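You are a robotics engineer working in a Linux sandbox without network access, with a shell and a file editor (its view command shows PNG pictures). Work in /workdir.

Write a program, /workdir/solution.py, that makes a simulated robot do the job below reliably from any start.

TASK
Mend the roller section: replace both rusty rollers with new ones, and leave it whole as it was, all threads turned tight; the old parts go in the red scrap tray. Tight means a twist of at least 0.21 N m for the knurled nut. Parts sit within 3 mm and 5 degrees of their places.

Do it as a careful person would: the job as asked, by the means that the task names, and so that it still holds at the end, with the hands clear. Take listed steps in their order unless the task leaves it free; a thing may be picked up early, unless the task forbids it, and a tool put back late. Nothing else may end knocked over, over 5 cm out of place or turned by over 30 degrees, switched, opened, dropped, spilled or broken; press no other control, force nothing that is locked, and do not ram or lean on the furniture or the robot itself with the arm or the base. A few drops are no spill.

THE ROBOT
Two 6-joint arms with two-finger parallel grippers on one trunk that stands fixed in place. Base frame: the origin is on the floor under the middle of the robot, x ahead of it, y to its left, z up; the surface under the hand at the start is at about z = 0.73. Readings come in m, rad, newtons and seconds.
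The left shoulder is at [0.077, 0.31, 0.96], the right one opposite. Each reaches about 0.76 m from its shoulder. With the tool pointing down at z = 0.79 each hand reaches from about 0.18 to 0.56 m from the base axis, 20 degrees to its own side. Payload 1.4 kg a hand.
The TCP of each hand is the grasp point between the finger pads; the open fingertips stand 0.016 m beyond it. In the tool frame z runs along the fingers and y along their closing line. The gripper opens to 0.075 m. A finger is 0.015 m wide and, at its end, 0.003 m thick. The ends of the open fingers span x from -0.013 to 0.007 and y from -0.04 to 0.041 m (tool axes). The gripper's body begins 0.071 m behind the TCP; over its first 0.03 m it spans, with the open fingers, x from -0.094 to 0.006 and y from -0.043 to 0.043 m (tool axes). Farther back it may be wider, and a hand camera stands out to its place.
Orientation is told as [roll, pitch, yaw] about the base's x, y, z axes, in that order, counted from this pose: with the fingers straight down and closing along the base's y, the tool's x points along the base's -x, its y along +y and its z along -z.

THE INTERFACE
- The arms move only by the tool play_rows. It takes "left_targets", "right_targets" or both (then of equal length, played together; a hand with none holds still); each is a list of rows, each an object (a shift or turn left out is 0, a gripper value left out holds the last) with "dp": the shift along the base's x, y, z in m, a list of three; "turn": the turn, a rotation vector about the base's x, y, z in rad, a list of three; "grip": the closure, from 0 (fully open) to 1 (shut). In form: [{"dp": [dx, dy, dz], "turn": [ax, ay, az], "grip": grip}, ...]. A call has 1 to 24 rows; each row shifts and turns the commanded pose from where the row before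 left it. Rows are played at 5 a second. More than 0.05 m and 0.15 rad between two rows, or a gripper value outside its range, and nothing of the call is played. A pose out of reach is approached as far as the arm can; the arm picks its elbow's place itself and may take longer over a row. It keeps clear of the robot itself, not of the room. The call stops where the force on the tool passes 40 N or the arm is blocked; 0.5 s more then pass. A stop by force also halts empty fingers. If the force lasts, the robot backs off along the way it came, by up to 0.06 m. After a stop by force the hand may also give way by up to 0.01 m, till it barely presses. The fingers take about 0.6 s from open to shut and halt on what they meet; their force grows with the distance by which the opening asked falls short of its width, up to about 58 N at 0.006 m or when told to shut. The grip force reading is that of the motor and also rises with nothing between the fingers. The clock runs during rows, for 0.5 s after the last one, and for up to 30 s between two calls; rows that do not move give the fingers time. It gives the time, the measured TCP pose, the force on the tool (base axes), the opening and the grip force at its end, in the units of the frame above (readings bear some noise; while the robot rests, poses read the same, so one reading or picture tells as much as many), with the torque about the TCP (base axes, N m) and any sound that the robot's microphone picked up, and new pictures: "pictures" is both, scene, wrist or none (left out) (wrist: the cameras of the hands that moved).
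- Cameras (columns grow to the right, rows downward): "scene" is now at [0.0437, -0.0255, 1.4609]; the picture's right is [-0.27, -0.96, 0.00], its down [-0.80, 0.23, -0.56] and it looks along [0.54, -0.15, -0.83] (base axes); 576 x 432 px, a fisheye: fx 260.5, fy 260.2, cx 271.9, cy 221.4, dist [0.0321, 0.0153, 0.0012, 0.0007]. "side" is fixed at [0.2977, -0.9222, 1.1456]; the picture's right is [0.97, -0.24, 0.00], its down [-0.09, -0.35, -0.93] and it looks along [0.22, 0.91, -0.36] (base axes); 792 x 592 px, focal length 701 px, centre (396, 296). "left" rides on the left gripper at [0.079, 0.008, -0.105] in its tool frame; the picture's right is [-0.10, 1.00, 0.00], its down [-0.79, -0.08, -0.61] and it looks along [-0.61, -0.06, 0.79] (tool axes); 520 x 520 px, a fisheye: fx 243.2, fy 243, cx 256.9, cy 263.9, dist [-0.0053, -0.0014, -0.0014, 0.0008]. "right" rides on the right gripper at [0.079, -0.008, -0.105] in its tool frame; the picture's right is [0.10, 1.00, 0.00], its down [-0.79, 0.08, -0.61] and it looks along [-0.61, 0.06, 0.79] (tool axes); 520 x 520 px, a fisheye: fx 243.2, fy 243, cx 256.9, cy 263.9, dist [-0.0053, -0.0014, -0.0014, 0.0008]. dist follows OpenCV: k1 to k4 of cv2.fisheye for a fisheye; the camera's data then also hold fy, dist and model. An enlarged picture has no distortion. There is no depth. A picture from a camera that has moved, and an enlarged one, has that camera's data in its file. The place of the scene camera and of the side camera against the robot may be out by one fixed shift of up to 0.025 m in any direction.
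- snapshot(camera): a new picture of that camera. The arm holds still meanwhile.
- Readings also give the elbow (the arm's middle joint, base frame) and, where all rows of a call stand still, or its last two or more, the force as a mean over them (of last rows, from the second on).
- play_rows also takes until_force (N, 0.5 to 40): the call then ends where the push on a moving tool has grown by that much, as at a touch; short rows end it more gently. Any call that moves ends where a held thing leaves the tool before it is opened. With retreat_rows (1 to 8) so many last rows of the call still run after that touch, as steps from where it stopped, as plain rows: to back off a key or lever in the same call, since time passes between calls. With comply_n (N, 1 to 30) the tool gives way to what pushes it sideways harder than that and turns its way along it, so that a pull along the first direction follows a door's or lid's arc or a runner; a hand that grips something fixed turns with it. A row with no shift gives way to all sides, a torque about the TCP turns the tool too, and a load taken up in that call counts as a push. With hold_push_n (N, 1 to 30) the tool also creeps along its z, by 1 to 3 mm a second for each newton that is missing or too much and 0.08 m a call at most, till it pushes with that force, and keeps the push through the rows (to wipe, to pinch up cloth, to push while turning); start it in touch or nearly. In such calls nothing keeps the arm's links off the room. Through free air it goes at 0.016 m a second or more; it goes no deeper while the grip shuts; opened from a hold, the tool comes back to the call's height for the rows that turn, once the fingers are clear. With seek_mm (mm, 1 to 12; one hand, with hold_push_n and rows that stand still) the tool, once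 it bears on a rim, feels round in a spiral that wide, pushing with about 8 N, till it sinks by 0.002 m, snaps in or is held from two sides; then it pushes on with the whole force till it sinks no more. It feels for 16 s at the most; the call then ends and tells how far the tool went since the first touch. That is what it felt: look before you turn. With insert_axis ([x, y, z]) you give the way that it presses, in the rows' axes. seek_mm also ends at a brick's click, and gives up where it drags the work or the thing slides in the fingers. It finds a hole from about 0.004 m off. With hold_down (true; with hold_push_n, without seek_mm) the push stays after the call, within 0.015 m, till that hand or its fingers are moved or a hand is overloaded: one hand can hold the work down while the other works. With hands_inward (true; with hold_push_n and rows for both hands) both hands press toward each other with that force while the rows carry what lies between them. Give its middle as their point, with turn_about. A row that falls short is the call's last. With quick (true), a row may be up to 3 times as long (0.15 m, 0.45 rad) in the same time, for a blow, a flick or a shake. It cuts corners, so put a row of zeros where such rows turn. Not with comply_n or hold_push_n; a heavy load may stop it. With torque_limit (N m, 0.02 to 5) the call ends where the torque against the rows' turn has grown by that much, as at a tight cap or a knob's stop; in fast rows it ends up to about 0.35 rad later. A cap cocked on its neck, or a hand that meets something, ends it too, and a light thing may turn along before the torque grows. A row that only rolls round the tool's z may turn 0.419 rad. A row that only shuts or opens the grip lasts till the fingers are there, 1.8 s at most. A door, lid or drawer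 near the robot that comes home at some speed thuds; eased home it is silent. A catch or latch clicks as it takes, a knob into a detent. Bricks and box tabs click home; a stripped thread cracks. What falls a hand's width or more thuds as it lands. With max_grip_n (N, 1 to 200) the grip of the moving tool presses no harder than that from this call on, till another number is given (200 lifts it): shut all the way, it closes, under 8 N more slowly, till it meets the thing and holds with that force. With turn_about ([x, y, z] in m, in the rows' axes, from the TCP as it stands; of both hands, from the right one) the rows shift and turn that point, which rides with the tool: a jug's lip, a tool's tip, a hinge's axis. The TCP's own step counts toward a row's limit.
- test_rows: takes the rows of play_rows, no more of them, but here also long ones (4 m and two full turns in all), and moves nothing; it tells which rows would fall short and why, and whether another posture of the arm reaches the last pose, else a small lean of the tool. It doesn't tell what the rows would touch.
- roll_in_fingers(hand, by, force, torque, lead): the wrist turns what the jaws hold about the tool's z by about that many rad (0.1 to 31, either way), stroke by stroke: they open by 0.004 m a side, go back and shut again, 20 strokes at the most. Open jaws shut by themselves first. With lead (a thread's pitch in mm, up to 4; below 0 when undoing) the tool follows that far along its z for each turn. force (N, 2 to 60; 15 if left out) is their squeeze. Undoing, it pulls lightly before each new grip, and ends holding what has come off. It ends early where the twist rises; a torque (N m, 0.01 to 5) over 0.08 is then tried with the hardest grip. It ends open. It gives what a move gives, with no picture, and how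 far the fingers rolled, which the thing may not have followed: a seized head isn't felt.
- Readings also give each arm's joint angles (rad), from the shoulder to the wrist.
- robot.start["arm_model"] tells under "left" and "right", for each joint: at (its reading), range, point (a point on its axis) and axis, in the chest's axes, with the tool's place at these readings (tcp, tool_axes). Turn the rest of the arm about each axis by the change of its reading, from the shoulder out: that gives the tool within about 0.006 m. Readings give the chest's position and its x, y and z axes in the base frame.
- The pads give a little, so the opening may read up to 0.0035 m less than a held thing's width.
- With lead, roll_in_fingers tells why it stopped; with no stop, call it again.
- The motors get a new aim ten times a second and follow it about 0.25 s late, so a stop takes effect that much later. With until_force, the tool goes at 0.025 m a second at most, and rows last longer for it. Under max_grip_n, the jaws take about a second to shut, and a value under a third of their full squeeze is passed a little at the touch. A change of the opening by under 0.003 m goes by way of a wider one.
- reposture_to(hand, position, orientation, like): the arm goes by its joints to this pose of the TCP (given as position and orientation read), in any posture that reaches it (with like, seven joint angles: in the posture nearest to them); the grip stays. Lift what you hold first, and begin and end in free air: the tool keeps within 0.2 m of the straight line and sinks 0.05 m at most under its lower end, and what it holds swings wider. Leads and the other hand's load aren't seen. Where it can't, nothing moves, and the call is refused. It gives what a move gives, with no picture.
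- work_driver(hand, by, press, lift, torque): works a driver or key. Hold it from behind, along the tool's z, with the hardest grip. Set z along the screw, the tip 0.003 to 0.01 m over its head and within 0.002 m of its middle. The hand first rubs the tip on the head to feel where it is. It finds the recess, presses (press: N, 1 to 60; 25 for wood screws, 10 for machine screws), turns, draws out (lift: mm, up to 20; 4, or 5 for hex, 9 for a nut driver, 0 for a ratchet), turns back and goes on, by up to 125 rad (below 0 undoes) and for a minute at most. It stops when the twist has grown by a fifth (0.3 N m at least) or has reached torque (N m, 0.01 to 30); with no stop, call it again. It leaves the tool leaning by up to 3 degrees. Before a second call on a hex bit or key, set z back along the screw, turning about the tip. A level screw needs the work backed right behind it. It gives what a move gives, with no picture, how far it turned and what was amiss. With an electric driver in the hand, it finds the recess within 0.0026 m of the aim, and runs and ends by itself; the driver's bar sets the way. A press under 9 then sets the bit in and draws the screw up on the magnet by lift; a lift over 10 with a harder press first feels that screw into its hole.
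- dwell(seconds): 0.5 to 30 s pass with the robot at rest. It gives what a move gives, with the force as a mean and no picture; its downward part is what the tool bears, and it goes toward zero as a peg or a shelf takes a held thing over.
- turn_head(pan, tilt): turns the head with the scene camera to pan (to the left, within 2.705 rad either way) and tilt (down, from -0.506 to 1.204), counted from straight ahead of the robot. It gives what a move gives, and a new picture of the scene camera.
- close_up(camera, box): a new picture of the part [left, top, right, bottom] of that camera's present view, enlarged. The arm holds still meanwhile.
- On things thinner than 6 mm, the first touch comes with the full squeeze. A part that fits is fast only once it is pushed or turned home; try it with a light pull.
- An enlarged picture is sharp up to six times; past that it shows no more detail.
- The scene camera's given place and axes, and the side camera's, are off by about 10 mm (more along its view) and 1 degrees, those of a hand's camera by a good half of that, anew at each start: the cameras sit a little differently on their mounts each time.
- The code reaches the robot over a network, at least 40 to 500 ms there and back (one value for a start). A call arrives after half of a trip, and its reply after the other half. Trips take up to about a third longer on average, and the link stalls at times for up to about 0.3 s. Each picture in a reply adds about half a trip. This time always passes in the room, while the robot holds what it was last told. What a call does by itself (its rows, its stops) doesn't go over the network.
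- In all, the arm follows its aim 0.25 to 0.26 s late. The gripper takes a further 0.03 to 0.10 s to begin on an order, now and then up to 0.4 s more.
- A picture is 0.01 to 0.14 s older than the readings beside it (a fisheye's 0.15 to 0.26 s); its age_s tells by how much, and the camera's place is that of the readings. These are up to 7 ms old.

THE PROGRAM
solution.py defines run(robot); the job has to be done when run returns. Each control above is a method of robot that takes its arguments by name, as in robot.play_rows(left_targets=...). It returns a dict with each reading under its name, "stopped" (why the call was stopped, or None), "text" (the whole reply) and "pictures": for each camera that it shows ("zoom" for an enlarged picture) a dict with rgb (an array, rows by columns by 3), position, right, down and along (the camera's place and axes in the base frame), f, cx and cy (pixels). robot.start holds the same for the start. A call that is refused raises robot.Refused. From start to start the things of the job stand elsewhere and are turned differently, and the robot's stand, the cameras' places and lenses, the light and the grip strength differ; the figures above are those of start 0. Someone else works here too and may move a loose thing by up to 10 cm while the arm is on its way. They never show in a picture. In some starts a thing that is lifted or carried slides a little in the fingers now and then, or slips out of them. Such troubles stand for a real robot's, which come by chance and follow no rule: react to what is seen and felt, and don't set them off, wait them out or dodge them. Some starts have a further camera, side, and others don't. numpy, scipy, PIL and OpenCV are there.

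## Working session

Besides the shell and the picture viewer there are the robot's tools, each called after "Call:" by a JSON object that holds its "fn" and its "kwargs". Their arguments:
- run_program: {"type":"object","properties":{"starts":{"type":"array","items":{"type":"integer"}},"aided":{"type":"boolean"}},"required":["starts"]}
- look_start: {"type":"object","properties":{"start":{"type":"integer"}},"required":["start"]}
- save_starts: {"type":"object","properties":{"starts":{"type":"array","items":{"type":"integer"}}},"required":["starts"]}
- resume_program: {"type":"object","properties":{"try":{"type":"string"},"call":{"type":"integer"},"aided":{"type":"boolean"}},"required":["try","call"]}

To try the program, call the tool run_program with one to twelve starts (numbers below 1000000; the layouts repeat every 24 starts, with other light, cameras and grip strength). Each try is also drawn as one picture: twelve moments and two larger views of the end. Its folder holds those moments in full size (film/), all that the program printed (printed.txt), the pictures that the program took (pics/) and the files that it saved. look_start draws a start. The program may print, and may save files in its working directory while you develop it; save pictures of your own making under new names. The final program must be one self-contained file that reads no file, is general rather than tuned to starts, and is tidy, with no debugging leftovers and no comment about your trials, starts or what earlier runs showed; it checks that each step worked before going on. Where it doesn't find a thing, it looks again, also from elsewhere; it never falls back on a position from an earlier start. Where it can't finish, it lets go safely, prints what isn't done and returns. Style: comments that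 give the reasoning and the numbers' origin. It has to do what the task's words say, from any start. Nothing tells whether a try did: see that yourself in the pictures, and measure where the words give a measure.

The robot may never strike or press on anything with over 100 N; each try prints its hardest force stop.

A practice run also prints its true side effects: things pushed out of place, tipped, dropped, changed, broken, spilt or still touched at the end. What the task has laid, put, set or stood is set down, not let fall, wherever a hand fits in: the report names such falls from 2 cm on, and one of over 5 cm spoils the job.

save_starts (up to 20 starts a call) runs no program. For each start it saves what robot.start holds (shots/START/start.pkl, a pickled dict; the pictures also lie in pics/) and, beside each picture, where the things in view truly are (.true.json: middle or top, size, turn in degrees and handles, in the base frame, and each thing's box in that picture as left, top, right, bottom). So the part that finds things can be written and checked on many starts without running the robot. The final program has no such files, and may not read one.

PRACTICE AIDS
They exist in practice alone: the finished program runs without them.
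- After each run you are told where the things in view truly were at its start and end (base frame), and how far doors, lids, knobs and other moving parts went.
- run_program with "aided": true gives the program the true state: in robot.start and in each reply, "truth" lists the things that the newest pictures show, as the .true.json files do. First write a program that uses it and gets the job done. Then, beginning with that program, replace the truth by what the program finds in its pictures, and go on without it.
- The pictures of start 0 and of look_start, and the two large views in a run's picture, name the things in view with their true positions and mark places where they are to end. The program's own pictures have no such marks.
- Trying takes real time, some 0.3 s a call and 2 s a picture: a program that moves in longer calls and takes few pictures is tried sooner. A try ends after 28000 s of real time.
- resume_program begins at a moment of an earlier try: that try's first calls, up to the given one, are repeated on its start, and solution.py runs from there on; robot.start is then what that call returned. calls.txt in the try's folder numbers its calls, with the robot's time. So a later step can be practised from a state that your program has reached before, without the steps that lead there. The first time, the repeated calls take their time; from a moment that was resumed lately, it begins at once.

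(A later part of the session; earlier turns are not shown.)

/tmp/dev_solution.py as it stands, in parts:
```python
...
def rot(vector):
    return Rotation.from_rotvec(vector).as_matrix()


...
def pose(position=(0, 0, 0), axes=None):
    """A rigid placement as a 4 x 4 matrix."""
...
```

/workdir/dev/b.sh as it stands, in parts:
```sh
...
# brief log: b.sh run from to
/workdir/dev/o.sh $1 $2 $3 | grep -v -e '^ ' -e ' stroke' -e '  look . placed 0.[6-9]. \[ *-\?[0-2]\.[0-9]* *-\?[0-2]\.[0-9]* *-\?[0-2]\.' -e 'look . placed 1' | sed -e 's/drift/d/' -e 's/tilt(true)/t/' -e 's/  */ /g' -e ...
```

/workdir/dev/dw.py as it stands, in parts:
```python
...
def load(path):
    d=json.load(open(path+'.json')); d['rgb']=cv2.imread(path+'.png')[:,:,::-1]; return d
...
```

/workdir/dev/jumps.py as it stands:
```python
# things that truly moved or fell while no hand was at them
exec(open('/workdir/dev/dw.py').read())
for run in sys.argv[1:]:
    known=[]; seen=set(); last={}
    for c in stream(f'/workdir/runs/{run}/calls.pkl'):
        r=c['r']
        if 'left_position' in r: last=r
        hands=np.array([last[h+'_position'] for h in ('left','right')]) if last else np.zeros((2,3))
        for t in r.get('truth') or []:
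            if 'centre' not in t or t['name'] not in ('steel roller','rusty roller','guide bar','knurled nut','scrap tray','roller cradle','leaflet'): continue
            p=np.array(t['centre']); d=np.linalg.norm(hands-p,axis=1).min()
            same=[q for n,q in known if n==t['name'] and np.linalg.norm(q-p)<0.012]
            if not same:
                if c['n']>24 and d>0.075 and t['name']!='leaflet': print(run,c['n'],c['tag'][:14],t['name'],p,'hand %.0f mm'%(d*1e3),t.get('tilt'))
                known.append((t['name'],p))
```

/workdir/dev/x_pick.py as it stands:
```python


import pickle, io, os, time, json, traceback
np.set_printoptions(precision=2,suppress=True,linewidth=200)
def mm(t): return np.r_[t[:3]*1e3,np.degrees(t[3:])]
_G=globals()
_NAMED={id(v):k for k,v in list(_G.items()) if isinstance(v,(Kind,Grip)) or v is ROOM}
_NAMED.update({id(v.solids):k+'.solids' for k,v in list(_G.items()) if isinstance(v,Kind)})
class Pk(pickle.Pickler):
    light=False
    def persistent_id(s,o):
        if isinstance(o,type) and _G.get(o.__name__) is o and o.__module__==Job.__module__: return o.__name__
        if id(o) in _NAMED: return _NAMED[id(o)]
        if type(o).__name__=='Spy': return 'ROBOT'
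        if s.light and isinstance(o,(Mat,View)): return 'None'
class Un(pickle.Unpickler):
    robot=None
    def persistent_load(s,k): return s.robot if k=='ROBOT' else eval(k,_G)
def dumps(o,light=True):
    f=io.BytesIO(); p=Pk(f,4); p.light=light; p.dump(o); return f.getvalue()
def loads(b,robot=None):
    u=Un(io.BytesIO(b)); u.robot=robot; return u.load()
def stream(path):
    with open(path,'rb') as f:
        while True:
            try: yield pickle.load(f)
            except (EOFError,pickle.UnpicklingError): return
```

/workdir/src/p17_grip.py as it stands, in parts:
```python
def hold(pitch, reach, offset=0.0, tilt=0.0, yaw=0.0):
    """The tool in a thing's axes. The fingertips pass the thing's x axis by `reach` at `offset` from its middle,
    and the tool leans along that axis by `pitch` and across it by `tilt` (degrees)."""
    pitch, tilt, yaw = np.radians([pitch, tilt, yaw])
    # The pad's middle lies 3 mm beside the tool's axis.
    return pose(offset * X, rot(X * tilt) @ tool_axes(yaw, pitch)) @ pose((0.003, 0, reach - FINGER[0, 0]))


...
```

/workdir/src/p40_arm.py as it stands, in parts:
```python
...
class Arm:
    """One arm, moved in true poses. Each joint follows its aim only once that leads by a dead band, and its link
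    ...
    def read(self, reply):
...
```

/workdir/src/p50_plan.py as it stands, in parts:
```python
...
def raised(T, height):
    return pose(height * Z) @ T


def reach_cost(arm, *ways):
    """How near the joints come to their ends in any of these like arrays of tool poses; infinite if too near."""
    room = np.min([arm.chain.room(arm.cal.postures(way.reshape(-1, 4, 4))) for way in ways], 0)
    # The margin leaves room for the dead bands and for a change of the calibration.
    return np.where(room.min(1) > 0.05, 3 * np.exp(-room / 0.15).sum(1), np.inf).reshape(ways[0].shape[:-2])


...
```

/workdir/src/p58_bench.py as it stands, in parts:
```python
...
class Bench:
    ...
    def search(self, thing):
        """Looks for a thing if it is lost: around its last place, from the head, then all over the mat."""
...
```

Call:
{"fn": "run_program", "kwargs": {"starts": [24,25,26,27,28,32,33,35,36,39,45,46], "aided": true}}

```text
start 24: the program ran to its end; ended at 1148 s after 418 calls; force stops 0; side effects: none; picture: runs/023_start24/film.png
truly, at the start (base frame, m): steel roller middle [0.521, 0.363, 0.75], turned -90.0 degrees; steel roller middle [0.495, -0.055, 0.774], turned -90.0 degrees; steel roller middle [0.502, 0.174, 0.758], turned -125.0 degrees; steel roller middle [0.495, -0.195, 0.774], turned -90.0 degrees; guide bar middle [0.402, -0.09, 0.789], turned -90.0 degrees; guide bar middle [0.588, -0.09, 0.789], turned -90.0 degrees; knurled nut middle [0.402, -0.09, 0.808], turned -90.0 degrees; knurled nut middle [0.588, -0.09, 0.808], turned -90.0 degrees; rusty roller middle [0.495, 0.015, 0.774], turned -90.0 degrees; rusty roller middle [0.495, -0.125, 0.774], turned -90.0 degrees; red scrap tray top [0.465,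 -0.425, 0.733], turned -90.0 degrees; roller cradle middle [0.523, 0.204, 0.74], turned -125.0 degrees; scrap tray middle [0.465, -0.425, 0.752], turned -90.0 degrees
truly, at the end (base frame, m): steel roller middle [0.494, 0.015, 0.774], turned -90.0 degrees; steel roller middle [0.495, -0.055, 0.774], turned -90.0 degrees; steel roller middle [0.498, -0.125, 0.774], turned -90.0 degrees; steel roller middle [0.495, -0.195, 0.774], turned -90.0 degrees; guide bar middle [0.325, -0.071, 0.739], turned -90.0 degrees; guide bar middle [0.589, -0.09, 0.799], turned -88.0 degrees; knurled nut middle [0.302, 0.153, 0.74], turned 39.0 degrees; knurled nut middle [0.403, 0.124, 0.74], turned -65.0 degrees; rusty roller middle [0.463, -0.463, 0.754], turned -90.0 degrees; rusty roller middle [0.464, -0.399, 0.754], turned -82.0 degrees; red scrap tray top [0.465, -0.425, 0.733], turned -90.0 degrees; roller cradle middle [0.523, 0.204, 0.74], turned -125.0 degrees; scrap tray middle [0.465, -0.425, 0.752], turned -90.0 degrees
truly, parts that move: brown mailer right front ear turns from 90 (shut) to 0 (open) degrees: -0 at the start, -0 to -0 on the way, -0 at the end; brown mailer right inner wall turns from 90 (shut) to 0 (open) degrees: 0 at the start, 0 to 0 on the way, 0 at the end; brown mailer right wall top turns from 90 (shut) to 0 (open) degrees: 0 at the start, 0 to 0 on the way, 0 at the end
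GIVEUP put the bars back a bar could not be found

start 25: the program ran to its end; ended at 1128 s after 440 calls; force stops 0; side effects: none; picture: runs/023_start25/film.png
truly, at the start (base frame, m): steel roller middle [0.324, 0.208, 0.758], turned -98.0 degrees; steel roller middle [0.395, -0.155, 0.774], turned -90.0 degrees; steel roller middle [0.518, 0.042, 0.75], turned 126.0 degrees; steel roller middle [0.395, -0.295, 0.774], turned -90.0 degrees; guide bar middle [0.302, -0.19, 0.789], turned -90.0 degrees; guide bar middle [0.488, -0.19, 0.789], turned -90.0 degrees; knurled nut middle [0.302, -0.19, 0.808], turned -90.0 degrees; knurled nut middle [0.488, -0.19, 0.808], turned -90.0 degrees; rusty roller middle [0.395, -0.085, 0.774], turned -90.0 degrees; rusty roller middle [0.395, -0.225, 0.774], turned -90.0 degrees; red scrap tray top [0.365, -0.525, 0.733], turned -90.0 degrees; roller cradle middle [0.319, 0.172, 0.74], turned -98.0 degrees; scrap tray middle [0.365, -0.525, 0.752], turned -90.0 degrees; leaflet middle [0.707, -0.303, 0.863], turned -87.0 degrees
truly, at the end (base frame, m): steel roller middle [0.393, -0.085, 0.774], turned -90.0 degrees; steel roller middle [0.395, -0.155, 0.774], turned -90.0 degrees; steel roller middle [0.396, -0.224, 0.774], turned -90.0 degrees; steel roller middle [0.395, -0.295, 0.774], turned -90.0 degrees; guide bar middle [0.302, -0.19, 0.789], turned -90.0 degrees; guide bar middle [0.488, -0.19, 0.789], turned -90.0 degrees; knurled nut middle [0.302, -0.19, 0.808], turned -100.0 degrees; knurled nut middle [0.488, -0.19, 0.808], turned -10.0 degrees; rusty roller middle [0.364, -0.562, 0.754], turned -90.0 degrees; rusty roller middle [0.364, -0.497, 0.754], turned -81.0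 degrees; red scrap tray top [0.365, -0.525, 0.733], turned -90.0 degrees; spare reflector middle [0.345, 0.635, 0.739], turned 10.0 degrees; scrap tray middle [0.365, -0.525, 0.752], turned -90.0 degrees; brown mailer right inner wall middle [0.31, 0.761, 0.731], turned to 0.0 degrees (shut 90.0, open 0.0); brown mailer right front ear middle [0.213, 0.835, 0.731], turned to -0.0 degrees (shut 90.0, open 0.0); brown mailer right wall top middle [0.31, 0.795, 0.731], turned to 0.0 degrees (shut 90.0, open 0.0)
truly, parts that move: brown mailer right inner wall turns from 90 (shut) to 0 (open) degrees: 0 at the start, 0 to 0 on the way, 0 at the end; brown mailer right front ear turns from 90 (shut) to 0 (open) degrees: -0 at the start, -0 to -0 on the way, -0 at the end; brown mailer right wall top turns from 90 (shut) to 0 (open) degrees: 0 at the start, 0 to 0 on the way, 0 at the end; brown mailer right outer wall turns from 90 (shut) to 0 (open) degrees: 0 at the start, 0 to 0 on the way, 0 at the end

start 26: the program ran to its end; ended at 1371 s after 505 calls; force stops 1, the hardest at 40 N; side effects: none; picture: runs/023_start26/film.png
truly, at the start (base frame, m): steel roller middle [0.401, 0.44, 0.75], turned -54.0 degrees; steel roller middle [0.445, -0.005, 0.774], turned -90.0 degrees; steel roller middle [0.57, 0.211, 0.75], turned 142.0 degrees; steel roller middle [0.445, -0.145, 0.774], turned -90.0 degrees; guide bar middle [0.352, -0.04, 0.789], turned -90.0 degrees; guide bar middle [0.538, -0.04, 0.789], turned -90.0 degrees; knurled nut middle [0.352, -0.04, 0.808], turned -90.0 degrees; knurled nut middle [0.538, -0.04, 0.808], turned -90.0 degrees; rusty roller middle [0.445, 0.065, 0.774], turned -90.0 degrees; rusty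 roller middle [0.445, -0.075, 0.774], turned -90.0 degrees; red scrap tray top [0.415, -0.375, 0.733], turned -90.0 degrees; roller cradle middle [0.415, 0.28, 0.74], turned -90.0 degrees; scrap tray middle [0.415, -0.375, 0.752], turned -90.0 degrees
truly, at the end (base frame, m): steel roller middle [0.444, 0.065, 0.774], turned -90.0 degrees; steel roller middle [0.445, -0.005, 0.774], turned -90.0 degrees; steel roller middle [0.447, -0.075, 0.774], turned 90.0 degrees; steel roller middle [0.445, -0.145, 0.774], turned -90.0 degrees; guide bar middle [0.352, -0.04, 0.789], turned -90.0 degrees; guide bar middle [0.538, -0.04, 0.789], turned -90.0 degrees; knurled nut middle [0.352, -0.04, 0.808], turned -20.0 degrees; knurled nut middle [0.538, -0.04, 0.808], turned -115.0 degrees; rusty roller middle [0.428, -0.401, 0.754], turned -90.0 degrees; rusty roller middle [0.414, -0.347, 0.754], turned -81.0 degrees; red scrap tray top [0.415, -0.375, 0.733], turned -90.0 degrees; spare reflector middle [0.395, 0.785, 0.739], turned 10.0 degrees; divider middle [0.435, -0.805, 0.786], turned -90.0 degrees
truly, parts that move: brown mailer right inner wall turns from 90 (shut) to 0 (open) degrees: 0 at the start, 0 to 0 on the way, 0 at the end; brown mailer right wall top turns from 90 (shut) to 0 (open) degrees: 0 at the start, 0 to 0 on the way, 0 at the end

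start 27: the program ran to its end; ended at 1620 s after 585 calls; force stops 0; side effects: none; picture: runs/023_start27/film.png
truly, at the start (base frame, m): steel roller middle [0.386, 0.326, 0.75], turned -56.0 degrees; steel roller middle [0.495, -0.055, 0.774], turned -90.0 degrees; steel roller middle [0.53, 0.108, 0.75], turned -89.0 degrees; steel roller middle [0.495, -0.195, 0.774], turned -90.0 degrees; guide bar middle [0.402, -0.09, 0.789], turned -90.0 degrees; guide bar middle [0.588, -0.09, 0.789], turned -90.0 degrees; knurled nut middle [0.402, -0.09, 0.808], turned -90.0 degrees; knurled nut middle [0.588, -0.09, 0.808], turned -90.0 degrees; rusty roller middle [0.495, 0.015, 0.774], turned -90.0 degrees; rusty roller middle [0.495, -0.125, 0.774], turned -90.0 degrees; red scrap tray top [0.465, -0.425, 0.733], turned -90.0 degrees; roller cradle middle [0.465, 0.23, 0.74], turned -90.0 degrees; scrap tray middle [0.465, -0.425, 0.752], turned -90.0 degrees
truly, at the end (base frame, m): steel roller middle [0.496, 0.016, 0.774], turned -90.0 degrees; steel roller middle [0.495, -0.055, 0.774], turned -90.0 degrees; steel roller middle [0.497, -0.125, 0.774], turned -90.0 degrees; steel roller middle [0.495, -0.195, 0.774], turned -90.0 degrees; guide bar middle [0.402, -0.09, 0.789], turned -90.0 degrees; guide bar middle [0.587, -0.09, 0.789], turned -90.0 degrees; knurled nut middle [0.402, -0.09, 0.808], turned -17.0 degrees; knurled nut middle [0.588, -0.09, 0.808], turned -80.0 degrees; rusty roller middle [0.479, -0.451, 0.754], turned -90.0 degrees; rusty roller middle [0.465, -0.397, 0.754], turned -82.0 degrees; red scrap tray top [0.465, -0.425, 0.733], turned -90.0 degrees; spare reflector middle [0.445, 0.735, 0.739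], turned 10.0 degrees; brown mailer right front ear middle [0.313, 0.935, 0.731], turned to -0.0 degrees (shut 90.0, open 0.0); brown mailer right inner wall middle [0.41, 0.861, 0.731], turned to 0.0 degrees (shut 90.0, open 0.0); scrap tray middle [0.465, -0.425, 0.752], turned -90.0 degrees
truly, parts that move: brown mailer right front ear turns from 90 (shut) to 0 (open) degrees: -0 at the start, -0 to -0 on the way, -0 at the end; brown mailer right inner wall turns from 90 (shut) to 0 (open) degrees: 0 at the start, 0 to 0 on the way, 0 at the end; brown mailer right wall top turns from 90 (shut) to 0 (open) degrees: 0 at the start, 0 to 0 on the way, 0 at the end; brown mailer right outer wall turns from 90 (shut) to 0 (open) degrees: 0 at the start, 0 to 0 on the way, 0 at the end

start 28: the program ran to its end; ended at 860 s after 207 calls; force stops 0; side effects: none; picture: runs/023_start28/film.png
truly, at the start (base frame, m): steel roller middle [0.436, 0.272, 0.75], turned -73.0 degrees; steel roller middle [0.545, -0.105, 0.774], turned -90.0 degrees; steel roller middle [0.417, 0.062, 0.75], turned 93.0 degrees; steel roller middle [0.545, -0.245, 0.774], turned -90.0 degrees; guide bar middle [0.452, -0.14, 0.789], turned -90.0 degrees; guide bar middle [0.638, -0.14, 0.789], turned -90.0 degrees; knurled nut middle [0.452, -0.14, 0.808], turned -90.0 degrees; knurled nut middle [0.638, -0.14, 0.808], turned -90.0 degrees; rusty roller middle [0.545, -0.035, 0.774], turned -90.0 degrees; rusty roller middle [0.545, -0.175, 0.774], turned -90.0 degrees; red scrap tray top [0.515, -0.475, 0.733], turned -90.0 degrees; roller cradle middle [0.515, 0.18, 0.74], turned -90.0 degrees; scrap tray middle [0.515, -0.475, 0.752], turned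 -90.0 degrees
truly, at the end (base frame, m): steel roller middle [0.436, 0.272, 0.75], turned -73.0 degrees; steel roller middle [0.545, -0.105, 0.774], turned -90.0 degrees; steel roller middle [0.417, 0.062, 0.75], turned 93.0 degrees; steel roller middle [0.545, -0.245, 0.774], turned -90.0 degrees; guide bar middle [0.401, -0.159, 0.739], turned -90.0 degrees; guide bar middle [0.638, -0.14, 0.789], turned -90.0 degrees; knurled nut middle [0.332, -0.24, 0.74], turned 6.0 degrees; knurled nut middle [0.371, 0.155, 0.74], turned -3.0 degrees; rusty roller middle [0.545, -0.035, 0.774], turned -90.0 degrees; rusty roller middle [0.545, -0.175, 0.774], turned -90.0 degrees; red scrap tray top [0.515, -0.475, 0.733], turned -90.0 degrees; scrap tray middle [0.515, -0.475, 0.752], turned -90.0 degrees; roller cradle middle [0.515, 0.18, 0.74], turned -90.0 degrees; leaflet middle [0.82, -0.115, 0.863], turned -80.0 degrees; brown mailer right front ear middle [0.363, 0.885, 0.731], turned to -0.0 degrees (shut 90.0, open 0.0); spare reflector middle [0.495, 0.685, 0.739], turned 10.0 degrees
truly, parts that move: brown mailer right inner wall turns from 90 (shut) to 0 (open) degrees: 0 at the start, 0 to 0 on the way, 0 at the end; brown mailer right front ear turns from 90 (shut) to 0 (open) degrees: -0 at the start, -0 to -0 on the way, -0 at the end; brown mailer right wall top turns from 90 (shut) to 0 (open) degrees: 0 at the start, 0 to 0 on the way, 0 at the end
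GIVEUP take the bars off no way was found to move the bar

start 32: the program ran to its end; ended at 1215 s after 460 calls; force stops 0; side effects: none; picture: runs/023_start32/film.png
truly, at the start (base frame, m): steel roller middle [0.426, 0.302, 0.75], turned -93.0 degrees; steel roller middle [0.395, -0.105, 0.774], turned -90.0 degrees; steel roller middle [0.298, 0.087, 0.75], turned -108.0 degrees; steel roller middle [0.395, -0.245, 0.774], turned -90.0 degrees; guide bar middle [0.302, -0.14, 0.789], turned -90.0 degrees; guide bar middle [0.488, -0.14, 0.789], turned -90.0 degrees; knurled nut middle [0.302, -0.14, 0.808], turned -90.0 degrees; knurled nut middle [0.488, -0.14, 0.808], turned -90.0 degrees; rusty roller middle [0.395, -0.035, 0.774], turned -90.0 degrees; rusty roller middle [0.395, -0.175, 0.774], turned -90.0 degrees; red scrap tray top [0.365, -0.475, 0.733], turned -90.0 degrees; roller cradle middle [0.365, 0.181, 0.74], turned -90.0 degrees; scrap tray middle [0.365, -0.475, 0.752], turned -90.0 degrees; leaflet middle [0.686, -0.129, 0.863], turned -92.0 degrees
truly, at the end (base frame, m): steel roller middle [0.393, -0.035, 0.774], turned -90.0 degrees; steel roller middle [0.395, -0.105, 0.774], turned -90.0 degrees; steel roller middle [0.392, -0.175, 0.774], turned 90.0 degrees; steel roller middle [0.395, -0.245, 0.774], turned -90.0 degrees; guide bar middle [0.302, -0.141, 0.789], turned -90.0 degrees; guide bar middle [0.488, -0.14, 0.789], turned -90.0 degrees; knurled nut middle [0.302, -0.14, 0.808], turned -93.0 degrees; knurled nut middle [0.488, -0.14, 0.808], turned -16.0 degrees; rusty roller middle [0.365, -0.513, 0.754], turned -90.0 degrees; rusty roller middle [0.365, -0.448, 0.754], turned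 -82.0 degrees; red scrap tray top [0.365, -0.475, 0.733], turned -90.0 degrees; spare reflector middle [0.345, 0.685, 0.739], turned 10.0 degrees; brown mailer right inner wall middle [0.31, 0.811, 0.731], turned to 0.0 degrees (shut 90.0, open 0.0); scrap tray middle [0.365, -0.475, 0.752], turned -90.0 degrees; brown mailer right wall top middle [0.31, 0.845, 0.731], turned to 0.0 degrees (shut 90.0, open 0.0); brown mailer right front ear middle [0.213, 0.885, 0.731], turned to -0.0 degrees (shut 90.0, open 0.0)
truly, parts that move: brown mailer right inner wall turns from 90 (shut) to 0 (open) degrees: 0 at the start, 0 to 0 on the way, 0 at the end; brown mailer right front ear turns from 90 (shut) to 0 (open) degrees: -0 at the start, -0 to -0 on the way, -0 at the end; brown mailer right wall top turns from 90 (shut) to 0 (open) degrees: 0 at the start, 0 to 0 on the way, 0 at the end; brown mailer right outer wall turns from 90 (shut) to 0 (open) degrees: 0 at the start, 0 to 0 on the way, 0 at the end

start 33: the program ran to its end; ended at 1620 s after 584 calls; force stops 0; side effects: none; picture: runs/023_start33/film.png
truly, at the start (base frame, m): steel roller middle [0.564, 0.228, 0.75], turned 82.0 degrees; steel roller middle [0.445, 0.045, 0.774], turned -90.0 degrees; steel roller middle [0.448, 0.337, 0.758], turned -87.0 degrees; steel roller middle [0.445, -0.095, 0.774], turned -90.0 degrees; guide bar middle [0.352, 0.01, 0.789], turned -90.0 degrees; guide bar middle [0.538, 0.01, 0.789], turned -90.0 degrees; knurled nut middle [0.352, 0.01, 0.808], turned -90.0 degrees; knurled nut middle [0.538, 0.01, 0.808], turned -90.0 degrees; rusty roller middle [0.445, 0.115, 0.774], turned -90.0 degrees; rusty roller middle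 [0.445, -0.025, 0.774], turned -90.0 degrees; red scrap tray top [0.415, -0.325, 0.733], turned -90.0 degrees; roller cradle middle [0.446, 0.373, 0.74], turned -87.0 degrees; scrap tray middle [0.415, -0.325, 0.752], turned -90.0 degrees
truly, at the end (base frame, m): steel roller middle [0.447, -0.025, 0.774], turned 90.0 degrees; steel roller middle [0.445, 0.045, 0.774], turned -90.0 degrees; steel roller middle [0.447, 0.115, 0.774], turned -90.0 degrees; steel roller middle [0.445, -0.095, 0.774], turned -90.0 degrees; guide bar middle [0.352, 0.011, 0.789], turned -90.0 degrees; guide bar middle [0.538, 0.01, 0.789], turned -90.0 degrees; knurled nut middle [0.352, 0.01, 0.808], turned -23.0 degrees; knurled nut middle [0.538, 0.01, 0.808], turned -106.0 degrees; rusty roller middle [0.414, -0.287, 0.754], turned -90.0 degrees; rusty roller middle [0.412, -0.351, 0.754], turned -98.0 degrees; red scrap tray top [0.415, -0.325, 0.733], turned -90.0 degrees; divider middle [0.435, -0.755, 0.786], turned -90.0 degrees; spare reflector middle [0.395, 0.835, 0.739], turned 10.0 degrees; slotted stand middle [0.435, -0.805, 0.745], turned -90.0 degrees
truly, parts that move: brown mailer right inner wall turns from 90 (shut) to 0 (open) degrees: 0 at the start, 0 to 0 on the way, 0 at the end

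start 35: the program ran to its end; ended at 1816 s after 664 calls; force stops 0; side effects: none; picture: runs/023_start35/film.png
truly, at the start (base frame, m): steel roller middle [0.379, 0.374, 0.75], turned -77.0 degrees; steel roller middle [0.445, -0.055, 0.774], turned -90.0 degrees; steel roller middle [0.325, 0.117, 0.75], turned -106.0 degrees; steel roller middle [0.445, -0.195, 0.774], turned -90.0 degrees; guide bar middle [0.352, -0.09, 0.789], turned -90.0 degrees; guide bar middle [0.538, -0.09, 0.789], turned -90.0 degrees; knurled nut middle [0.352, -0.09, 0.808], turned -90.0 degrees; knurled nut middle [0.538, -0.09, 0.808], turned -90.0 degrees; rusty roller middle [0.445, 0.015, 0.774], turned -90.0 degrees; rusty roller middle [0.445, -0.125, 0.774], turned -90.0 degrees; red scrap tray top [0.415, -0.425, 0.733], turned -90.0 degrees; roller cradle middle [0.415, 0.23, 0.74], turned -90.0 degrees; scrap tray middle [0.415, -0.425, 0.752], turned -90.0 degrees
truly, at the end (base frame, m): steel roller middle [0.445, 0.015, 0.774], turned -90.0 degrees; steel roller middle [0.447, -0.055, 0.774], turned -90.0 degrees; steel roller middle [0.445, -0.125, 0.774], turned 90.0 degrees; steel roller middle [0.445, -0.195, 0.774], turned -90.0 degrees; guide bar middle [0.296, -0.101, 0.739], turned -90.0 degrees; guide bar middle [0.539, -0.09, 0.799], turned -92.0 degrees; knurled nut middle [0.241, -0.062, 0.74], turned 69.0 degrees; knurled nut middle [0.487, -0.292, 0.74], turned -118.0 degrees; rusty roller middle [0.417, -0.464, 0.754], turned -90.0 degrees; rusty roller middle [0.416, -0.398, 0.754], turned -82.0 degrees; red scrap tray top [0.415, -0.425, 0.733], turned -90.0 degrees; spare reflector middle [0.395, 0.735, 0.739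], turned 10.0 degrees; scrap tray middle [0.415, -0.425, 0.752], turned -90.0 degrees; divider middle [0.435, -0.855, 0.786], turned -90.0 degrees; brown mailer right inner wall middle [0.36, 0.861, 0.731], turned to 0.0 degrees (shut 90.0, open 0.0); brown mailer right front ear middle [0.263, 0.935, 0.731], turned to -0.0 degrees (shut 90.0, open 0.0)
truly, parts that move: brown mailer right inner wall turns from 90 (shut) to 0 (open) degrees: 0 at the start, 0 to 0 on the way, 0 at the end; brown mailer right front ear turns from 90 (shut) to 0 (open) degrees: -0 at the start, -0 to -0 on the way, -0 at the end; brown mailer right wall top turns from 90 (shut) to 0 (open) degrees: 0 at the start, 0 to 0 on the way, 0 at the end
GIVEUP put the bars back no way was found to move the bar

start 36: the program ran to its end; ended at 1622 s after 632 calls; force stops 0; side effects: none; picture: runs/023_start36/film.png
truly, at the start (base frame, m): steel roller middle [0.38, 0.393, 0.758], turned -80.0 degrees; steel roller middle [0.445, 0.045, 0.774], turned -90.0 degrees; steel roller middle [0.547, 0.228, 0.75], turned -70.0 degrees; steel roller middle [0.445, -0.095, 0.774], turned -90.0 degrees; guide bar middle [0.352, 0.01, 0.789], turned -90.0 degrees; guide bar middle [0.538, 0.01, 0.789], turned -90.0 degrees; knurled nut middle [0.352, 0.01, 0.808], turned -90.0 degrees; knurled nut middle [0.538, 0.01, 0.808], turned -90.0 degrees; rusty roller middle [0.445, 0.115, 0.774], turned -90.0 degrees; rusty roller middle [0.445, -0.025, 0.774], turned -90.0 degrees; red scrap tray top [0.415, -0.325, 0.733], turned -90.0 degrees; roller cradle middle [0.386, 0.358, 0.74], turned -80.0 degrees; scrap tray middle [0.415, -0.325, 0.752], turned -90.0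 degrees; leaflet middle [0.667, -0.072, 0.863], turned -90.0 degrees
truly, at the end (base frame, m): steel roller middle [0.447, 0.115, 0.774], turned -90.0 degrees; steel roller middle [0.445, 0.045, 0.774], turned -90.0 degrees; steel roller middle [0.445, -0.025, 0.774], turned -90.0 degrees; steel roller middle [0.445, -0.095, 0.774], turned -90.0 degrees; guide bar middle [0.352, 0.01, 0.789], turned -90.0 degrees; guide bar middle [0.538, 0.01, 0.789], turned -90.0 degrees; knurled nut middle [0.352, 0.01, 0.808], turned -49.0 degrees; knurled nut middle [0.538, 0.01, 0.808], turned -3.0 degrees; rusty roller middle [0.426, -0.354, 0.754], turned -81.0 degrees; rusty roller middle [0.414, -0.299, 0.754], turned -81.0 degrees; red scrap tray top [0.415, -0.325, 0.733], turned -90.0 degrees; divider middle [0.435, -0.755, 0.786], turned -90.0 degrees; spare reflector middle [0.395, 0.835, 0.739], turned 10.0 degrees; slotted stand middle [0.435, -0.805, 0.745], turned -90.0 degrees; roller cradle middle [0.386, 0.358, 0.74], turned -80.0 degrees; order card middle [0.435, -0.856, 0.775], turned 0.0 degrees

start 39: the program ran to its end; ended at 1498 s after 549 calls; force stops 0; side effects: none; picture: runs/023_start39/film.png
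truly, at the start (base frame, m): steel roller middle [0.451, 0.432, 0.75], turned 68.0 degrees; steel roller middle [0.445, -0.005, 0.774], turned -90.0 degrees; steel roller middle [0.32, 0.194, 0.75], turned 58.0 degrees; steel roller middle [0.445, -0.145, 0.774], turned -90.0 degrees; guide bar middle [0.352, -0.04, 0.789], turned -90.0 degrees; guide bar middle [0.538, -0.04, 0.789], turned -90.0 degrees; knurled nut middle [0.352, -0.04, 0.808], turned -90.0 degrees; knurled nut middle [0.538, -0.04, 0.808], turned -90.0 degrees; rusty roller middle [0.445, 0.065, 0.774], turned -90.0 degrees; rusty roller middle [0.445, -0.075, 0.774], turned -90.0 degrees; red scrap tray top [0.415, -0.375, 0.733], turned -90.0 degrees; roller cradle middle [0.415, 0.28, 0.74], turned -90.0 degrees; scrap tray middle [0.415, -0.375, 0.752], turned -90.0 degrees; leaflet middle [0.726, -0.105, 0.863], turned -81.0 degrees
truly, at the end (base frame, m): steel roller middle [0.444, 0.065, 0.774], turned 90.0 degrees; steel roller middle [0.445, -0.005, 0.774], turned -90.0 degrees; steel roller middle [0.446, -0.075, 0.774], turned 90.0 degrees; steel roller middle [0.445, -0.145, 0.774], turned -90.0 degrees; guide bar middle [0.352, -0.04, 0.789], turned -90.0 degrees; guide bar middle [0.538, -0.04, 0.789], turned -90.0 degrees; knurled nut middle [0.352, -0.04, 0.808], turned -26.0 degrees; knurled nut middle [0.538, -0.04, 0.808], turned -99.0 degrees; rusty roller middle [0.428, -0.347, 0.754], turned -90.0 degrees; rusty roller middle [0.414, -0.401, 0.754], turned -99.0 degrees; red scrap tray top [0.415, -0.375, 0.733], turned -90.0 degrees; divider middle [0.435, -0.805, 0.786], turned -90.0 degrees; spare reflector middle [0.395, 0.785, 0.739], turned 10.0 degrees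; slotted stand middle [0.435, -0.855, 0.745], turned -90.0 degrees; scrap tray middle [0.415, -0.375, 0.752], turned -90.0 degrees
truly, parts that move: brown mailer right inner wall turns from 90 (shut) to 0 (open) degrees: 0 at the start, 0 to 0 on the way, 0 at the end

start 45: the program ran to its end; ended at 1389 s after 492 calls; force stops 0; side effects: none; picture: runs/023_start45/film.png
truly, at the start (base frame, m): steel roller middle [0.237, 0.508, 0.758], turned -52.0 degrees; steel roller middle [0.495, 0.276, 0.774], turned -45.0 degrees; steel roller middle [0.473, 0.465, 0.75], turned -39.0 degrees; steel roller middle [0.594, 0.177, 0.774], turned -45.0 degrees; guide bar middle [0.454, 0.185, 0.789], turned -45.0 degrees; guide bar middle [0.585, 0.317, 0.789], turned -45.0 degrees; knurled nut middle [0.454, 0.185, 0.808], turned -45.0 degrees; knurled nut middle [0.585, 0.317, 0.808], turned -45.0 degrees; rusty roller middle [0.445, 0.325, 0.774], turned -45.0 degrees; rusty roller middle [0.544, 0.226, 0.774], turned -45.0 degrees; red scrap tray top [0.735, -0.007, 0.733], turned -45.0 degrees; roller cradle middle [0.259, 0.48, 0.74], turned -52.0 degrees
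truly, at the end (base frame, m): steel roller middle [0.444, 0.323, 0.774], turned -45.0 degrees; steel roller middle [0.495, 0.276, 0.774], turned -45.0 degrees; steel roller middle [0.545, 0.227, 0.774], turned -45.0 degrees; steel roller middle [0.594, 0.177, 0.774], turned -45.0 degrees; guide bar middle [0.454, 0.186, 0.789], turned -45.0 degrees; guide bar middle [0.585, 0.317, 0.789], turned -45.0 degrees; knurled nut middle [0.454, 0.185, 0.808], turned 12.0 degrees; knurled nut middle [0.585, 0.317, 0.808], turned -95.0 degrees; rusty roller middle [0.714, 0.009, 0.754], turned -36.0 degrees; rusty roller middle [0.766, -0.037, 0.754], turned -36.0 degrees; red scrap tray top [0.736, -0.007, 0.733], turned -45.0 degrees; roller cradle middle [0.259, 0.48, 0.74], turned -52.0 degrees; spare reflector middle [-0.099, 0.799, 0.739], turned 55.0 degrees

start 46: the program ran to its end; ended at 1188 s after 426 calls; force stops 1, the hardest at 40 N; side effects: none; picture: runs/023_start46/film.png
truly, at the start (base frame, m): steel roller middle [0.452, 0.361, 0.758], turned -90.0 degrees; steel roller middle [0.495, -0.005, 0.774], turned -90.0 degrees; steel roller middle [0.585, 0.233, 0.752], turned 40.0 degrees; steel roller middle [0.495, -0.145, 0.774], turned -90.0 degrees; guide bar middle [0.402, -0.04, 0.789], turned -90.0 degrees; guide bar middle [0.588, -0.04, 0.789], turned -90.0 degrees; knurled nut middle [0.402, -0.04, 0.808], turned -90.0 degrees; knurled nut middle [0.588, -0.04, 0.808], turned -90.0 degrees; rusty roller middle [0.495, 0.065, 0.774], turned -90.0 degrees; rusty roller middle [0.495, -0.075, 0.774], turned -90.0 degrees; red scrap tray top [0.465, -0.375, 0.733], turned -90.0 degrees; roller cradle middle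 [0.452, 0.325, 0.74], turned -90.0 degrees; scrap tray middle [0.465, -0.375, 0.752], turned -90.0 degrees
truly, at the end (base frame, m): steel roller middle [0.495, 0.065, 0.774], turned -90.0 degrees; steel roller middle [0.495, -0.005, 0.774], turned -90.0 degrees; steel roller middle [0.495, -0.075, 0.774], turned 90.0 degrees; steel roller middle [0.495, -0.145, 0.774], turned -90.0 degrees; guide bar middle [0.33, -0.031, 0.739], turned -90.0 degrees; guide bar middle [0.588, -0.04, 0.799], turned -92.0 degrees; knurled nut middle [0.292, -0.315, 0.74], turned -125.0 degrees; knurled nut middle [0.405, 0.192, 0.74], turned -73.0 degrees; rusty roller middle [0.478, -0.401, 0.754], turned -90.0 degrees; rusty roller middle [0.465, -0.346, 0.754], turned -81.0 degrees; red scrap tray top [0.465, -0.375, 0.733], turned -90.0 degrees; divider middle [0.485, -0.805, 0.786], turned -90.0 degrees; spare reflector middle [0.445, 0.785, 0.739], turned 10.0 degrees
truly, parts that move: brown mailer right inner wall turns from 90 (shut) to 0 (open) degrees: 0 at the start, 0 to 0 on the way, 0 at the end; brown mailer right wall top turns from 90 (shut) to 0 (open) degrees: 0 at the start, 0 to 0 on the way, 0 at the end
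GIVEUP put the bars back no way was found to move the bar
```

```bash
cd /workdir; cat > dev/s.sh <<'E'
#!/bin/bash
# setbacks of a batch
for r in /workdir/runs/$1_*; do echo "== ${r##*start}: $(awk '/STEP/{s=$4} /SETBACK|CHANGE|GIVEUP|Traceback/{n=substr($1,2); $1="";$2=""; t=substr($0,3,70); sub(/SETBACK (the )?/,"",t); if($3=="CHANGE")t="CHANGE "$4; t=substr(t,1,42); if(t==l)printf "+"; else printf " | s%s@%s %s",s,n,t; l=t}' $r/out.txt)"; done
E
chmod +x dev/s.sh; dev/s.sh 023; python3 dev/jumps.py $(cd runs; ls -d 023_*) | cut -c1-170 | head -20
```

```text
== 24:  | s15@385 bar did not find its seat | s15@418 GIVEUP put the bars back a bar could not b
== 25:  | s8@112 CHANGE cradle
== 26:  | s8@154 stopped in row 2 (right hand): the force o
== 27:  | s14@292 new roller is not where it was | s15@380 bar did not go down into its place | s15@382 stopped in row 12 (right hand): the arm wa
== 28:  | s8@167 nut is not where it was | s10@193 no way was found to move the bar+++++++ | s10@207 GIVEUP take the bars off no way was found 
== 32:  | s14@233 CHANGE cradle
== 33:  | s15@371 bar did not find its seat | s15@373 stopped in row 11 (left hand): the arm was
== 35:  | s8@100 stopped in row 19 (right hand): the arm wa | s15@480 bar did not find its seat+ | s15@647 stopped in row 12 (right hand): the arm wa | s15@664 no way was found to move the bar++++ | s15@664 GIVEUP put the bars back no way was found 
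== 36:  | s15@362 bar did not find its seat | s15@364 stopped in row 10 (left hand): the arm was
== 39:  | s7@76 nut is not where it was | s13@250 CHANGE cradle | s13@274 new roller is not where it was | s14@292 CHANGE cradle
== 45: 
== 46:  | s8@161 nut does not show in the fingers as it sho | s15@406 bar did not find its seat | s15@408 stopped in row 11 (right hand): the force  | s15@426 no way was found to move the bar+++++ | s15@426 GIVEUP put the bars back no way was found 
023_start24 268 fit the new ro steel roller [0.58 0.35 0.75] hand 90 mm 37
023_start25 197 fit the new ro steel roller [0.6  0.08 0.75] hand 134 mm 118
```

```bash
cd /workdir && f(){ awk -v a="STEP $2 " -v b="STEP $(($2+1)) " 'index($0,a){p=1} index($0,b){p=0} p' runs/$1/out.txt | grep -v -e 'look . placed' | sed -e 's/drift/d/' -e 's/tilt(true)/t/' -e 's/  */ /g' -e 's/\[ /[/g' -e 's/^\[\([0-9]*\) [0-9]*\]/\1/' | cut -c1-${W:-125}; }; declare -f f > dev/f.sh; f 023_start24 15 | head -24;  echo; f 023_start36 15 | head -16
```

```text
291 STEP 15 seat bar cpu 90
291 plan bar[r off-12 p38 t-6]
296 locate bar 80 [-7.6 -207.1 9.3 -0.1 0. ] moved [1.1 -0.3 -0.2 -0. 0.1 0. ] err [0.4 -3.1 0.3] yaw 89.9 t 0.0
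297 reach True [-0.2 0.9 -0.9 0. 0. 0. ]
301 grasp bar 66/80/82 w 15.8 [-12. -206. 50.4 0.2 -1.1] slid [1.4 1.1 -2.1 -0.7 0.8 0. ] err [-3. -2. 0.4] yaw -89.8 t 5.0
304 grasp bar 78/77/82 w 15.8 [94.1 -1.1 106.3 89. 1.7] slid [0.2 0.2 0.2 1.2 -2. 0.5] err [0.1 -4.1 0.3] yaw 89.0 t 7.0
306 dab 30 aim [0.3 0. -0. ] d [0. 0. 0.] at [1.7 -2.1 0. ] h 31.6 tilt -0.3 F [4.3, 1.4, -2.5]
308 dab 30 aim [-0.3 -0.2 0. ] d [1. -1.5 0. ] at [1. -1.3 0. ] h 33.0 tilt 0.6 F [5.8, 1.9, -0.5]
310 dab 30 aim [-0.9 -0. -0. ] d [1.6 -2. 0. ] at [-0.9 -1.2 -0. ] h 32.7 tilt -0.1 F [6.3, 0.6, 0.5]
312 dab 30 aim [0.3 0.8 -0. ] d [1.6 -2.4 0. ] at [-0.1 0.7 0. ] h 32.8 tilt 0.4 F [4.4, 0.8, -1.1]
314 dab 30 aim [2.7 0.7 0. ] d [1.5 -2.4 0. ] at [2.4 2.7 -0. ] h 32.3 tilt 0.3 F [3.4, 1.2, -1.5]
316 dab 30 aim [-2.1 0.3 -0. ] d [1.3 -1.7 0. ] at [-2.1 -0.8 0. ] h 32.9 tilt 0.5 F [6.2, 0.8, -0.3]
318 dab 30 aim [2.9 -0. -0.1] d [1.3 -2.1 0. ] at [1.6 -0.4 0. ] h 32.6 tilt 0.1 F [5.8, 1.1, 0.7]
320 dab 30 aim [3.4 -0.3 0. ] d [0.9 -2.3 0.1] at [4. -0.6 0. ] h 32.5 tilt 0.5 F [7.2, 0.4, 0.8]
322 dab 30 aim [-3.4 0.4 0.1] d [1.1 -2.4 0.1] at [-4.2 1.6 -0. ] h 25.3 tilt -0.1 F [5.4, 1.2, -2.1]
324 dab 10 aim [-4.5 0.7 -0. ] d [1.1 -2.4 0.1] at [-3.7 1.6 -0. ] h 19.4 tilt 1.3 F [0.4, -0.8, 3.2]
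326 dab 10 aim [-4.5 0.7 -0. ] d [1.7 -1.7 0.1] at [-4.3 0.9 -0.4] h 17.7 tilt 0.7 F [-4.1, -1.1, 1.6]
328 dab 10 aim [-3.8 0.1 0.1] d [1.8 -1.6 -0.1] at [-3.6 0.6 0.1] h 17.4 tilt 0.5 F [-5.4, -2.2, 1.9]
330 dab 10 aim [-4.5 0.7 -0. ] d [1.8 -1.4 -0.1] at [-3.5 1.3 -0. ] h 18.5 tilt 1.3 F [3.0, 0.1, 4.3]
332 dab 10 aim [-4.8 0. 0.1] d [2.2 -1.2 -0.1] at [-4.1 0.9 -0.1] h 17.3 tilt 0.9 F [1.3, -0.6, 3.3]
334 dab 10 aim [-4.8 0. 0.1] d [2.4 -0.9 -0.2] at [-4.3 0.6 0.2] h 17.3 tilt 0.8 F [0.0, 0.3, 1.6]
336 dab 10 aim [-2.1 1.3 0.1] d [2.5 -0.7 -0.2] at [-3.1 1.5 -0.1] h 18.9 tilt 1.9 F [4.8, 0.3, 6.9]
338 dab 10 aim [-4.8 0. 0.1] d [2.2 -0.7 -0.2] at [-4.2 0.9 -0.2] h 15.9 tilt 0.7 F [-0.2, -0.2, 2.6]
340 dab 10 aim [-2.1 1.3 0.1] d [2.4 -0.4 -0.3] at [-3.1 1.2 -0.2] h 16.5 tilt 0.9 F [-0.2, -1.0, 3.0]

283 STEP 15 seat bar cpu 94
283 plan bar[l off8 p-24 t3]
286 locate bar 90 [-149. 9.9 9.8 89.9 0. ] moved [-0.3 1. 0.6 -0.1 0. 0. ] err [-1. 0.9 0.8] yaw 89.9 t 0.0
287 reach True [1. 0.5 -0.4 0. -0.3 0.1]
291 grasp bar 91 w 15.7 [-147.6 8.3 52.6 89.7 -0.4] slid [-0.2 0.2 -0. 0.9 -0.1 -0.2] err [-0.6 1.3 0.6] yaw 89.7 t 3.0
294 grasp bar 98 w 15.7 [91.9 1.3 101.6 -90. -0.3] slid [-0.1 -0.1 0.3 0.8 -0.1 -0.4] err [-0.1 0.3 0.6] yaw -90.0 t 3.0
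296 dab 30 aim [0.3 0. -0. ] d [0. 0. 0.] at [0.3 -1.8 0.2] h 29.9 tilt -0.6 F [0.3, -0.7, 2.7]
298 dab 30 aim [0. 0.4 0. ] d [0. -1.3 0.1] at [-1. -0.3 -0.1] h 30.0 tilt -0.6 F [1.4, -1.4, 2.3]
300 dab 30 aim [1.7 0.3 -0. ] d [-0.4 -1.6 0.1] at [1.4 -0.7 -0. ] h 30.1 tilt -0.6 F [1.3, -0.4, 2.8]
302 dab 30 aim [1.7 0.5 -0. ] d [-0.5 -1.9 0.1] at [1.5 1.3 -0.1] h 26.9 tilt -0.4 F [0.2, -0.3, -1.8]
304 dab 10 aim [2.1 1. 0. ] d [-0.5 -1.9 0.1] at [1. 0.2 -0.2] h 12.7 tilt -0.6 F [1.5, -2.0, 3.7]
306 dab 10 aim [1.9 1.2 0.2] d [-1.3 -2.5 -0.1] at [1. 0.3 -0. ] h 13.0 tilt -0.7 F [0.4, -1.2, 1.5]
308 dab 10 aim [2.1 1. 0. ] d [-1.6 -2.8 -0.2] at [1. 0.2 0.1] h 13.8 tilt -0.9 F [3.4, -2.1, 4.2]
310 dab 10 aim [2.1 1. 0. ] d [-2. -3.1 -0.2] at [0.9 0.2 0.2] h 14.1 tilt -1.0 F [2.3, -1.7, 3.3]
312 dab 10 aim [2.1 1. 0. ] d [-2.4 -3.4 -0.1] at [1.2 0.1 -0. ] h 14.0 tilt -0.9 F [2.3, -1.9, 2.4]
314 dab 10 aim [2.1 1. 0. ] d [-2.8 -3.6 -0.1] at [1.1 0.1 -0.1] h 13.9 tilt -0.9 F [3.7, -3.4, 6.2]
```

```bash
cd /workdir && python3 - <<'E'
import glob,re
for r in sorted(glob.glob('runs/023_*')):
    s=open(r+'/out.txt').read(); out=[]
    for st in (13,14,15,16,17,18):
        m=re.search(r'STEP %d .*?(?=STEP|\Z)'%st,s,re.S)
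        if not m: continue
        t=''
        for l in m.group(0).split('\n'):
            if ' plan ' in l and st in(15,16): t+=re.search(r'\[. off.*?\]',l).group(0).replace('off','')
            elif 'turn[' in l: t+='L'+re.search(r'lean(\d+)',l).group(1)+' '
            elif ' grasp bar' in l and 'true' in l: tt=re.search(r'true\) ([\d.]+)',l).group(1)
            elif ' dab ' in l:
                d=re.search(r'dab (\d+)',l).group(1)
                t+={'30':'s','10':'p','25':'c','11':'a','4':'n','5':'n'}[d]
            elif ' lower ' in l: t+=('T' if 'True' in l else 'X')+(tt[:-2] if st in(15,16) else '')
        t=re.sub(r'(.)\1{2,}',lambda m:m.group(1)+str(len(m.group(0)))+'.',t); out.append(t)
    print(r[-2:],' | '.join(out))
E
. dev/f.sh; f 023_start36 15 | sed -n '17,60p' | cut -c1-90 | awk 'NR%3==0 || !/dab/'
```

```text
24 caaT | caT | [r -12 p38 t-6]s9.p30.X7
25 caT | caT | [r -5 p12 t-0]s3.pT1 | [r -1 p-12 t-0]spT1 | L10 nT | L0 nT
26 caT | ca3.T | [r -8 p24 t-3]sspT2 | [r -5 p12 t-0]sspT1 | L28 nnT | L0 nT
27 ccaT | caT | [r -9 p24 t-6][r -9 p24 t-6][r -9 p24 t-6]X6T5[r -9 p24 t-6][r -10 p32 t-3][r -9 p24 t-6][r -9 p24 t-6]sppT5[r -11 p32 t-6]s4.p4.X5 | [r -3 p-0 t-0]sspT1 | L28 nnT | L0 nT
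28 
32 ccaT | caT | [r -5 p12 t-0]spT0 | [r -1 p-12 t-0]sspT0 | L10 nnT | L0 nnT
33 caT | caT | [l 8 p-24 t3]s6.p30.X3 | [l 5 p-12 t0]s4.pT1 | L28 n3.T | L0 nnT
35 caT | caT | [r 0 p12 t3]s26.p30.X3X3T3[r -8 p24 t-3][r 0 p12 t3][r -8 p24 t-3]X2T1[r -8 p24 t-3]X2T1[r -8 p24 t-3]X3T2[r -8 p24 t-3]X2T1[r -8 p24 t-3]s5.p30.X4
36 caT | caT | [l 8 p-24 t3]s4.p30.X3s3.p25.T8 | [l 5 p-12 t0]sspT1 | L28 nnT | L0 nnT
39 caT | XcaT | [r -8 p24 t-3]sppT3 | [r -5 p12 t0]sspT1 | L28 nT | L0 nnT
45 caT | ccaT | [l 8 p-24 t0]spT2 | [l 5 p-12 t-0]sspT1 | L20 n3.T | L0 nnT
46 ca7.T | caTcaT | [r -12 p38 t-6]ssp30.X4
320 dab 10 aim [2.1 1. 0. ] d [-3.8 -4.4 -0.1] at [1. 0.3 0.3] h 13.8 tilt -1.3 F [2.8, -0
326 dab 10 aim [2.1 1. 0. ] d [-5. -5. -0.1] at [1.3 0.3 0. ] h 14.4 tilt -1.7 F [3.9, -3.
332 dab 10 aim [3.1 1. -0. ] d [-6.4 -5.8 -0. ] at [1.5 0.4 0. ] h 13.9 tilt -1.7 F [2.9, 
338 dab 10 aim [2.6 1.5 -0.2] d [-7.7 -6.7 0.1] at [1.6 0.4 -0.1] h 14.5 tilt -2.1 F [4.1,
344 dab 10 aim [2.6 1.5 -0.2] d [-8.8 -7.8 0.2] at [1.4 0.2 -0.1] h 14.6 tilt -2.3 F [5.7,
350 dab 10 aim [1.3 2.1 -0. ] d [-9.5 -9.1 0.1] at [1.2 0.4 -0.1] h 13.8 tilt -2.2 F [5.8,
356 dab 10 aim [3.1 1. -0. ] d [-10.1 -10.2 0. ] at [1.5 0.7 -0.2] h 14.7 tilt -2.7 F [5.4
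362 dab 10 aim [1.3 2.1 -0. ] d [-11.6 -10.5 -0.2] at [1.7 0.7 -0. ] h 14.0 tilt -2.5 F [2
362 SETBACK the bar did not find its seat
362 lower failed [92.3 1.7 66.7 89.9 -2.5] F [2.6, -3.3, -0.3]
364 ! stopped in row 10 (left hand): the arm was blocked; the commanded pose is now the me
364 SETBACK stopped in row 10 (left hand): the arm was blocked; the commanded pose is now 
371 grasp bar 90 w 15.6 [94.2 2.1 102.1 -89.2 6.3] slid [3.8 0.1 2.1 -0. 6.3 -0.4] err [0.
373 dab 30 aim [0.3 0. -0. ] d [0. 0. 0.] at [-1. -3.2 -0.2] h 30.8 tilt -1.0 F [0.7, -0.4
379 dab 10 aim [2.7 0.7 0. ] d [-1.1 -2.5 -0.1] at [4.1 0.5 0.2] h 11.1 tilt -0.5 F [-0.6,
385 dab 10 aim [2.1 1. 0. ] d [0.9 -2.9 0.2] at [3.9 0.6 0.2] h 9.2 tilt 0.1 F [-0.8, 1.0,
391 dab 10 aim [1.7 0.5 -0. ] d [2.5 -3. 0.3] at [3.7 0.3 0.2] h 10.6 tilt 0.6 F [1.5, 0.0
397 dab 10 aim [1.7 0.5 -0. ] d [4.3 -3. 0.5] at [3.3 0.6 0. ] h 10.2 tilt 0.8 F [0.6, 0.3
```

```bash
cd /workdir && cat > /tmp/a.py <<'E'
exec(open('/workdir/dev/dw.py').read())
class R: pass
r=R(); r.start=pickle.load(open('/workdir/shots/0/start.pkl','rb')); arms=[Arm(r,n) for n in('right','left')]
a=arms[0]; print(a.chain.range.T, a.chain.straight, np.abs(a.chain.links), a.chain.wrist, a.chain.base)
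for x,y in [(0.538,-0.09),(0.538,-0.04),(0.538,0.01),(0.588,-0.14),(0.588,-0.09),(0.588,-0.04),(0.638,-0.14)]:
    bar=pose((x,y,0.789),rot(Z*np.pi/2)); out=[]
    for offs in ([0],[-.04,0,.04],[-.08,.08]):
      for pm in (24,38,50):
        best=None
        for t in np.arange(0,20,1):
            H=np.array([hold(p,0.005,o,s*t,yw) for p in (-28,-12,0,12,24,32,38,44,50) if abs(p)<=pm for o in offs for s in(-1,1) for yw in (0,180)])
            P=bar@H
            c=min(reach_cost(a,P,raised(P,0.036)).min() for a in arms)
            if np.isfinite(c): best=t; break
        out.append(best)
    print(x,y,np.array(out).reshape(3,3).tolist())
E
python3 /tmp/a.py
```

```text
[[-2.58 -1.54  0.03 -1.54  0.03 -2.06]
 [ 3.02  2.06  3.05  1.54  3.11  2.06]] 0.24048975250871157 [0.05 0.26 0.25 0.07] [-0.04 -0.   -0.17] [ 0.06 -0.3   0.92]
0.538 -0.09 [[0, 0, 0], [0, 0, 0], [0, 0, 0]]
0.538 -0.04 [[0, 0, 0], [0, 0, 0], [0, 0, 0]]
0.538 0.01 [[0, 0, 0], [0, 0, 0], [0, 0, 0]]
0.588 -0.14 [[3, 0, 0], [2, 0, 0], [2, 2, 0]]
0.588 -0.09 [[5, 1, 0], [3, 0, 0], [2, 0, 0]]
0.588 -0.04 [[8, 3, 0], [5, 1, 0], [3, 0, 0]]
0.638 -0.14 [[15, 13, 12], [14, 13, 12], [13, 13, 13]]
```

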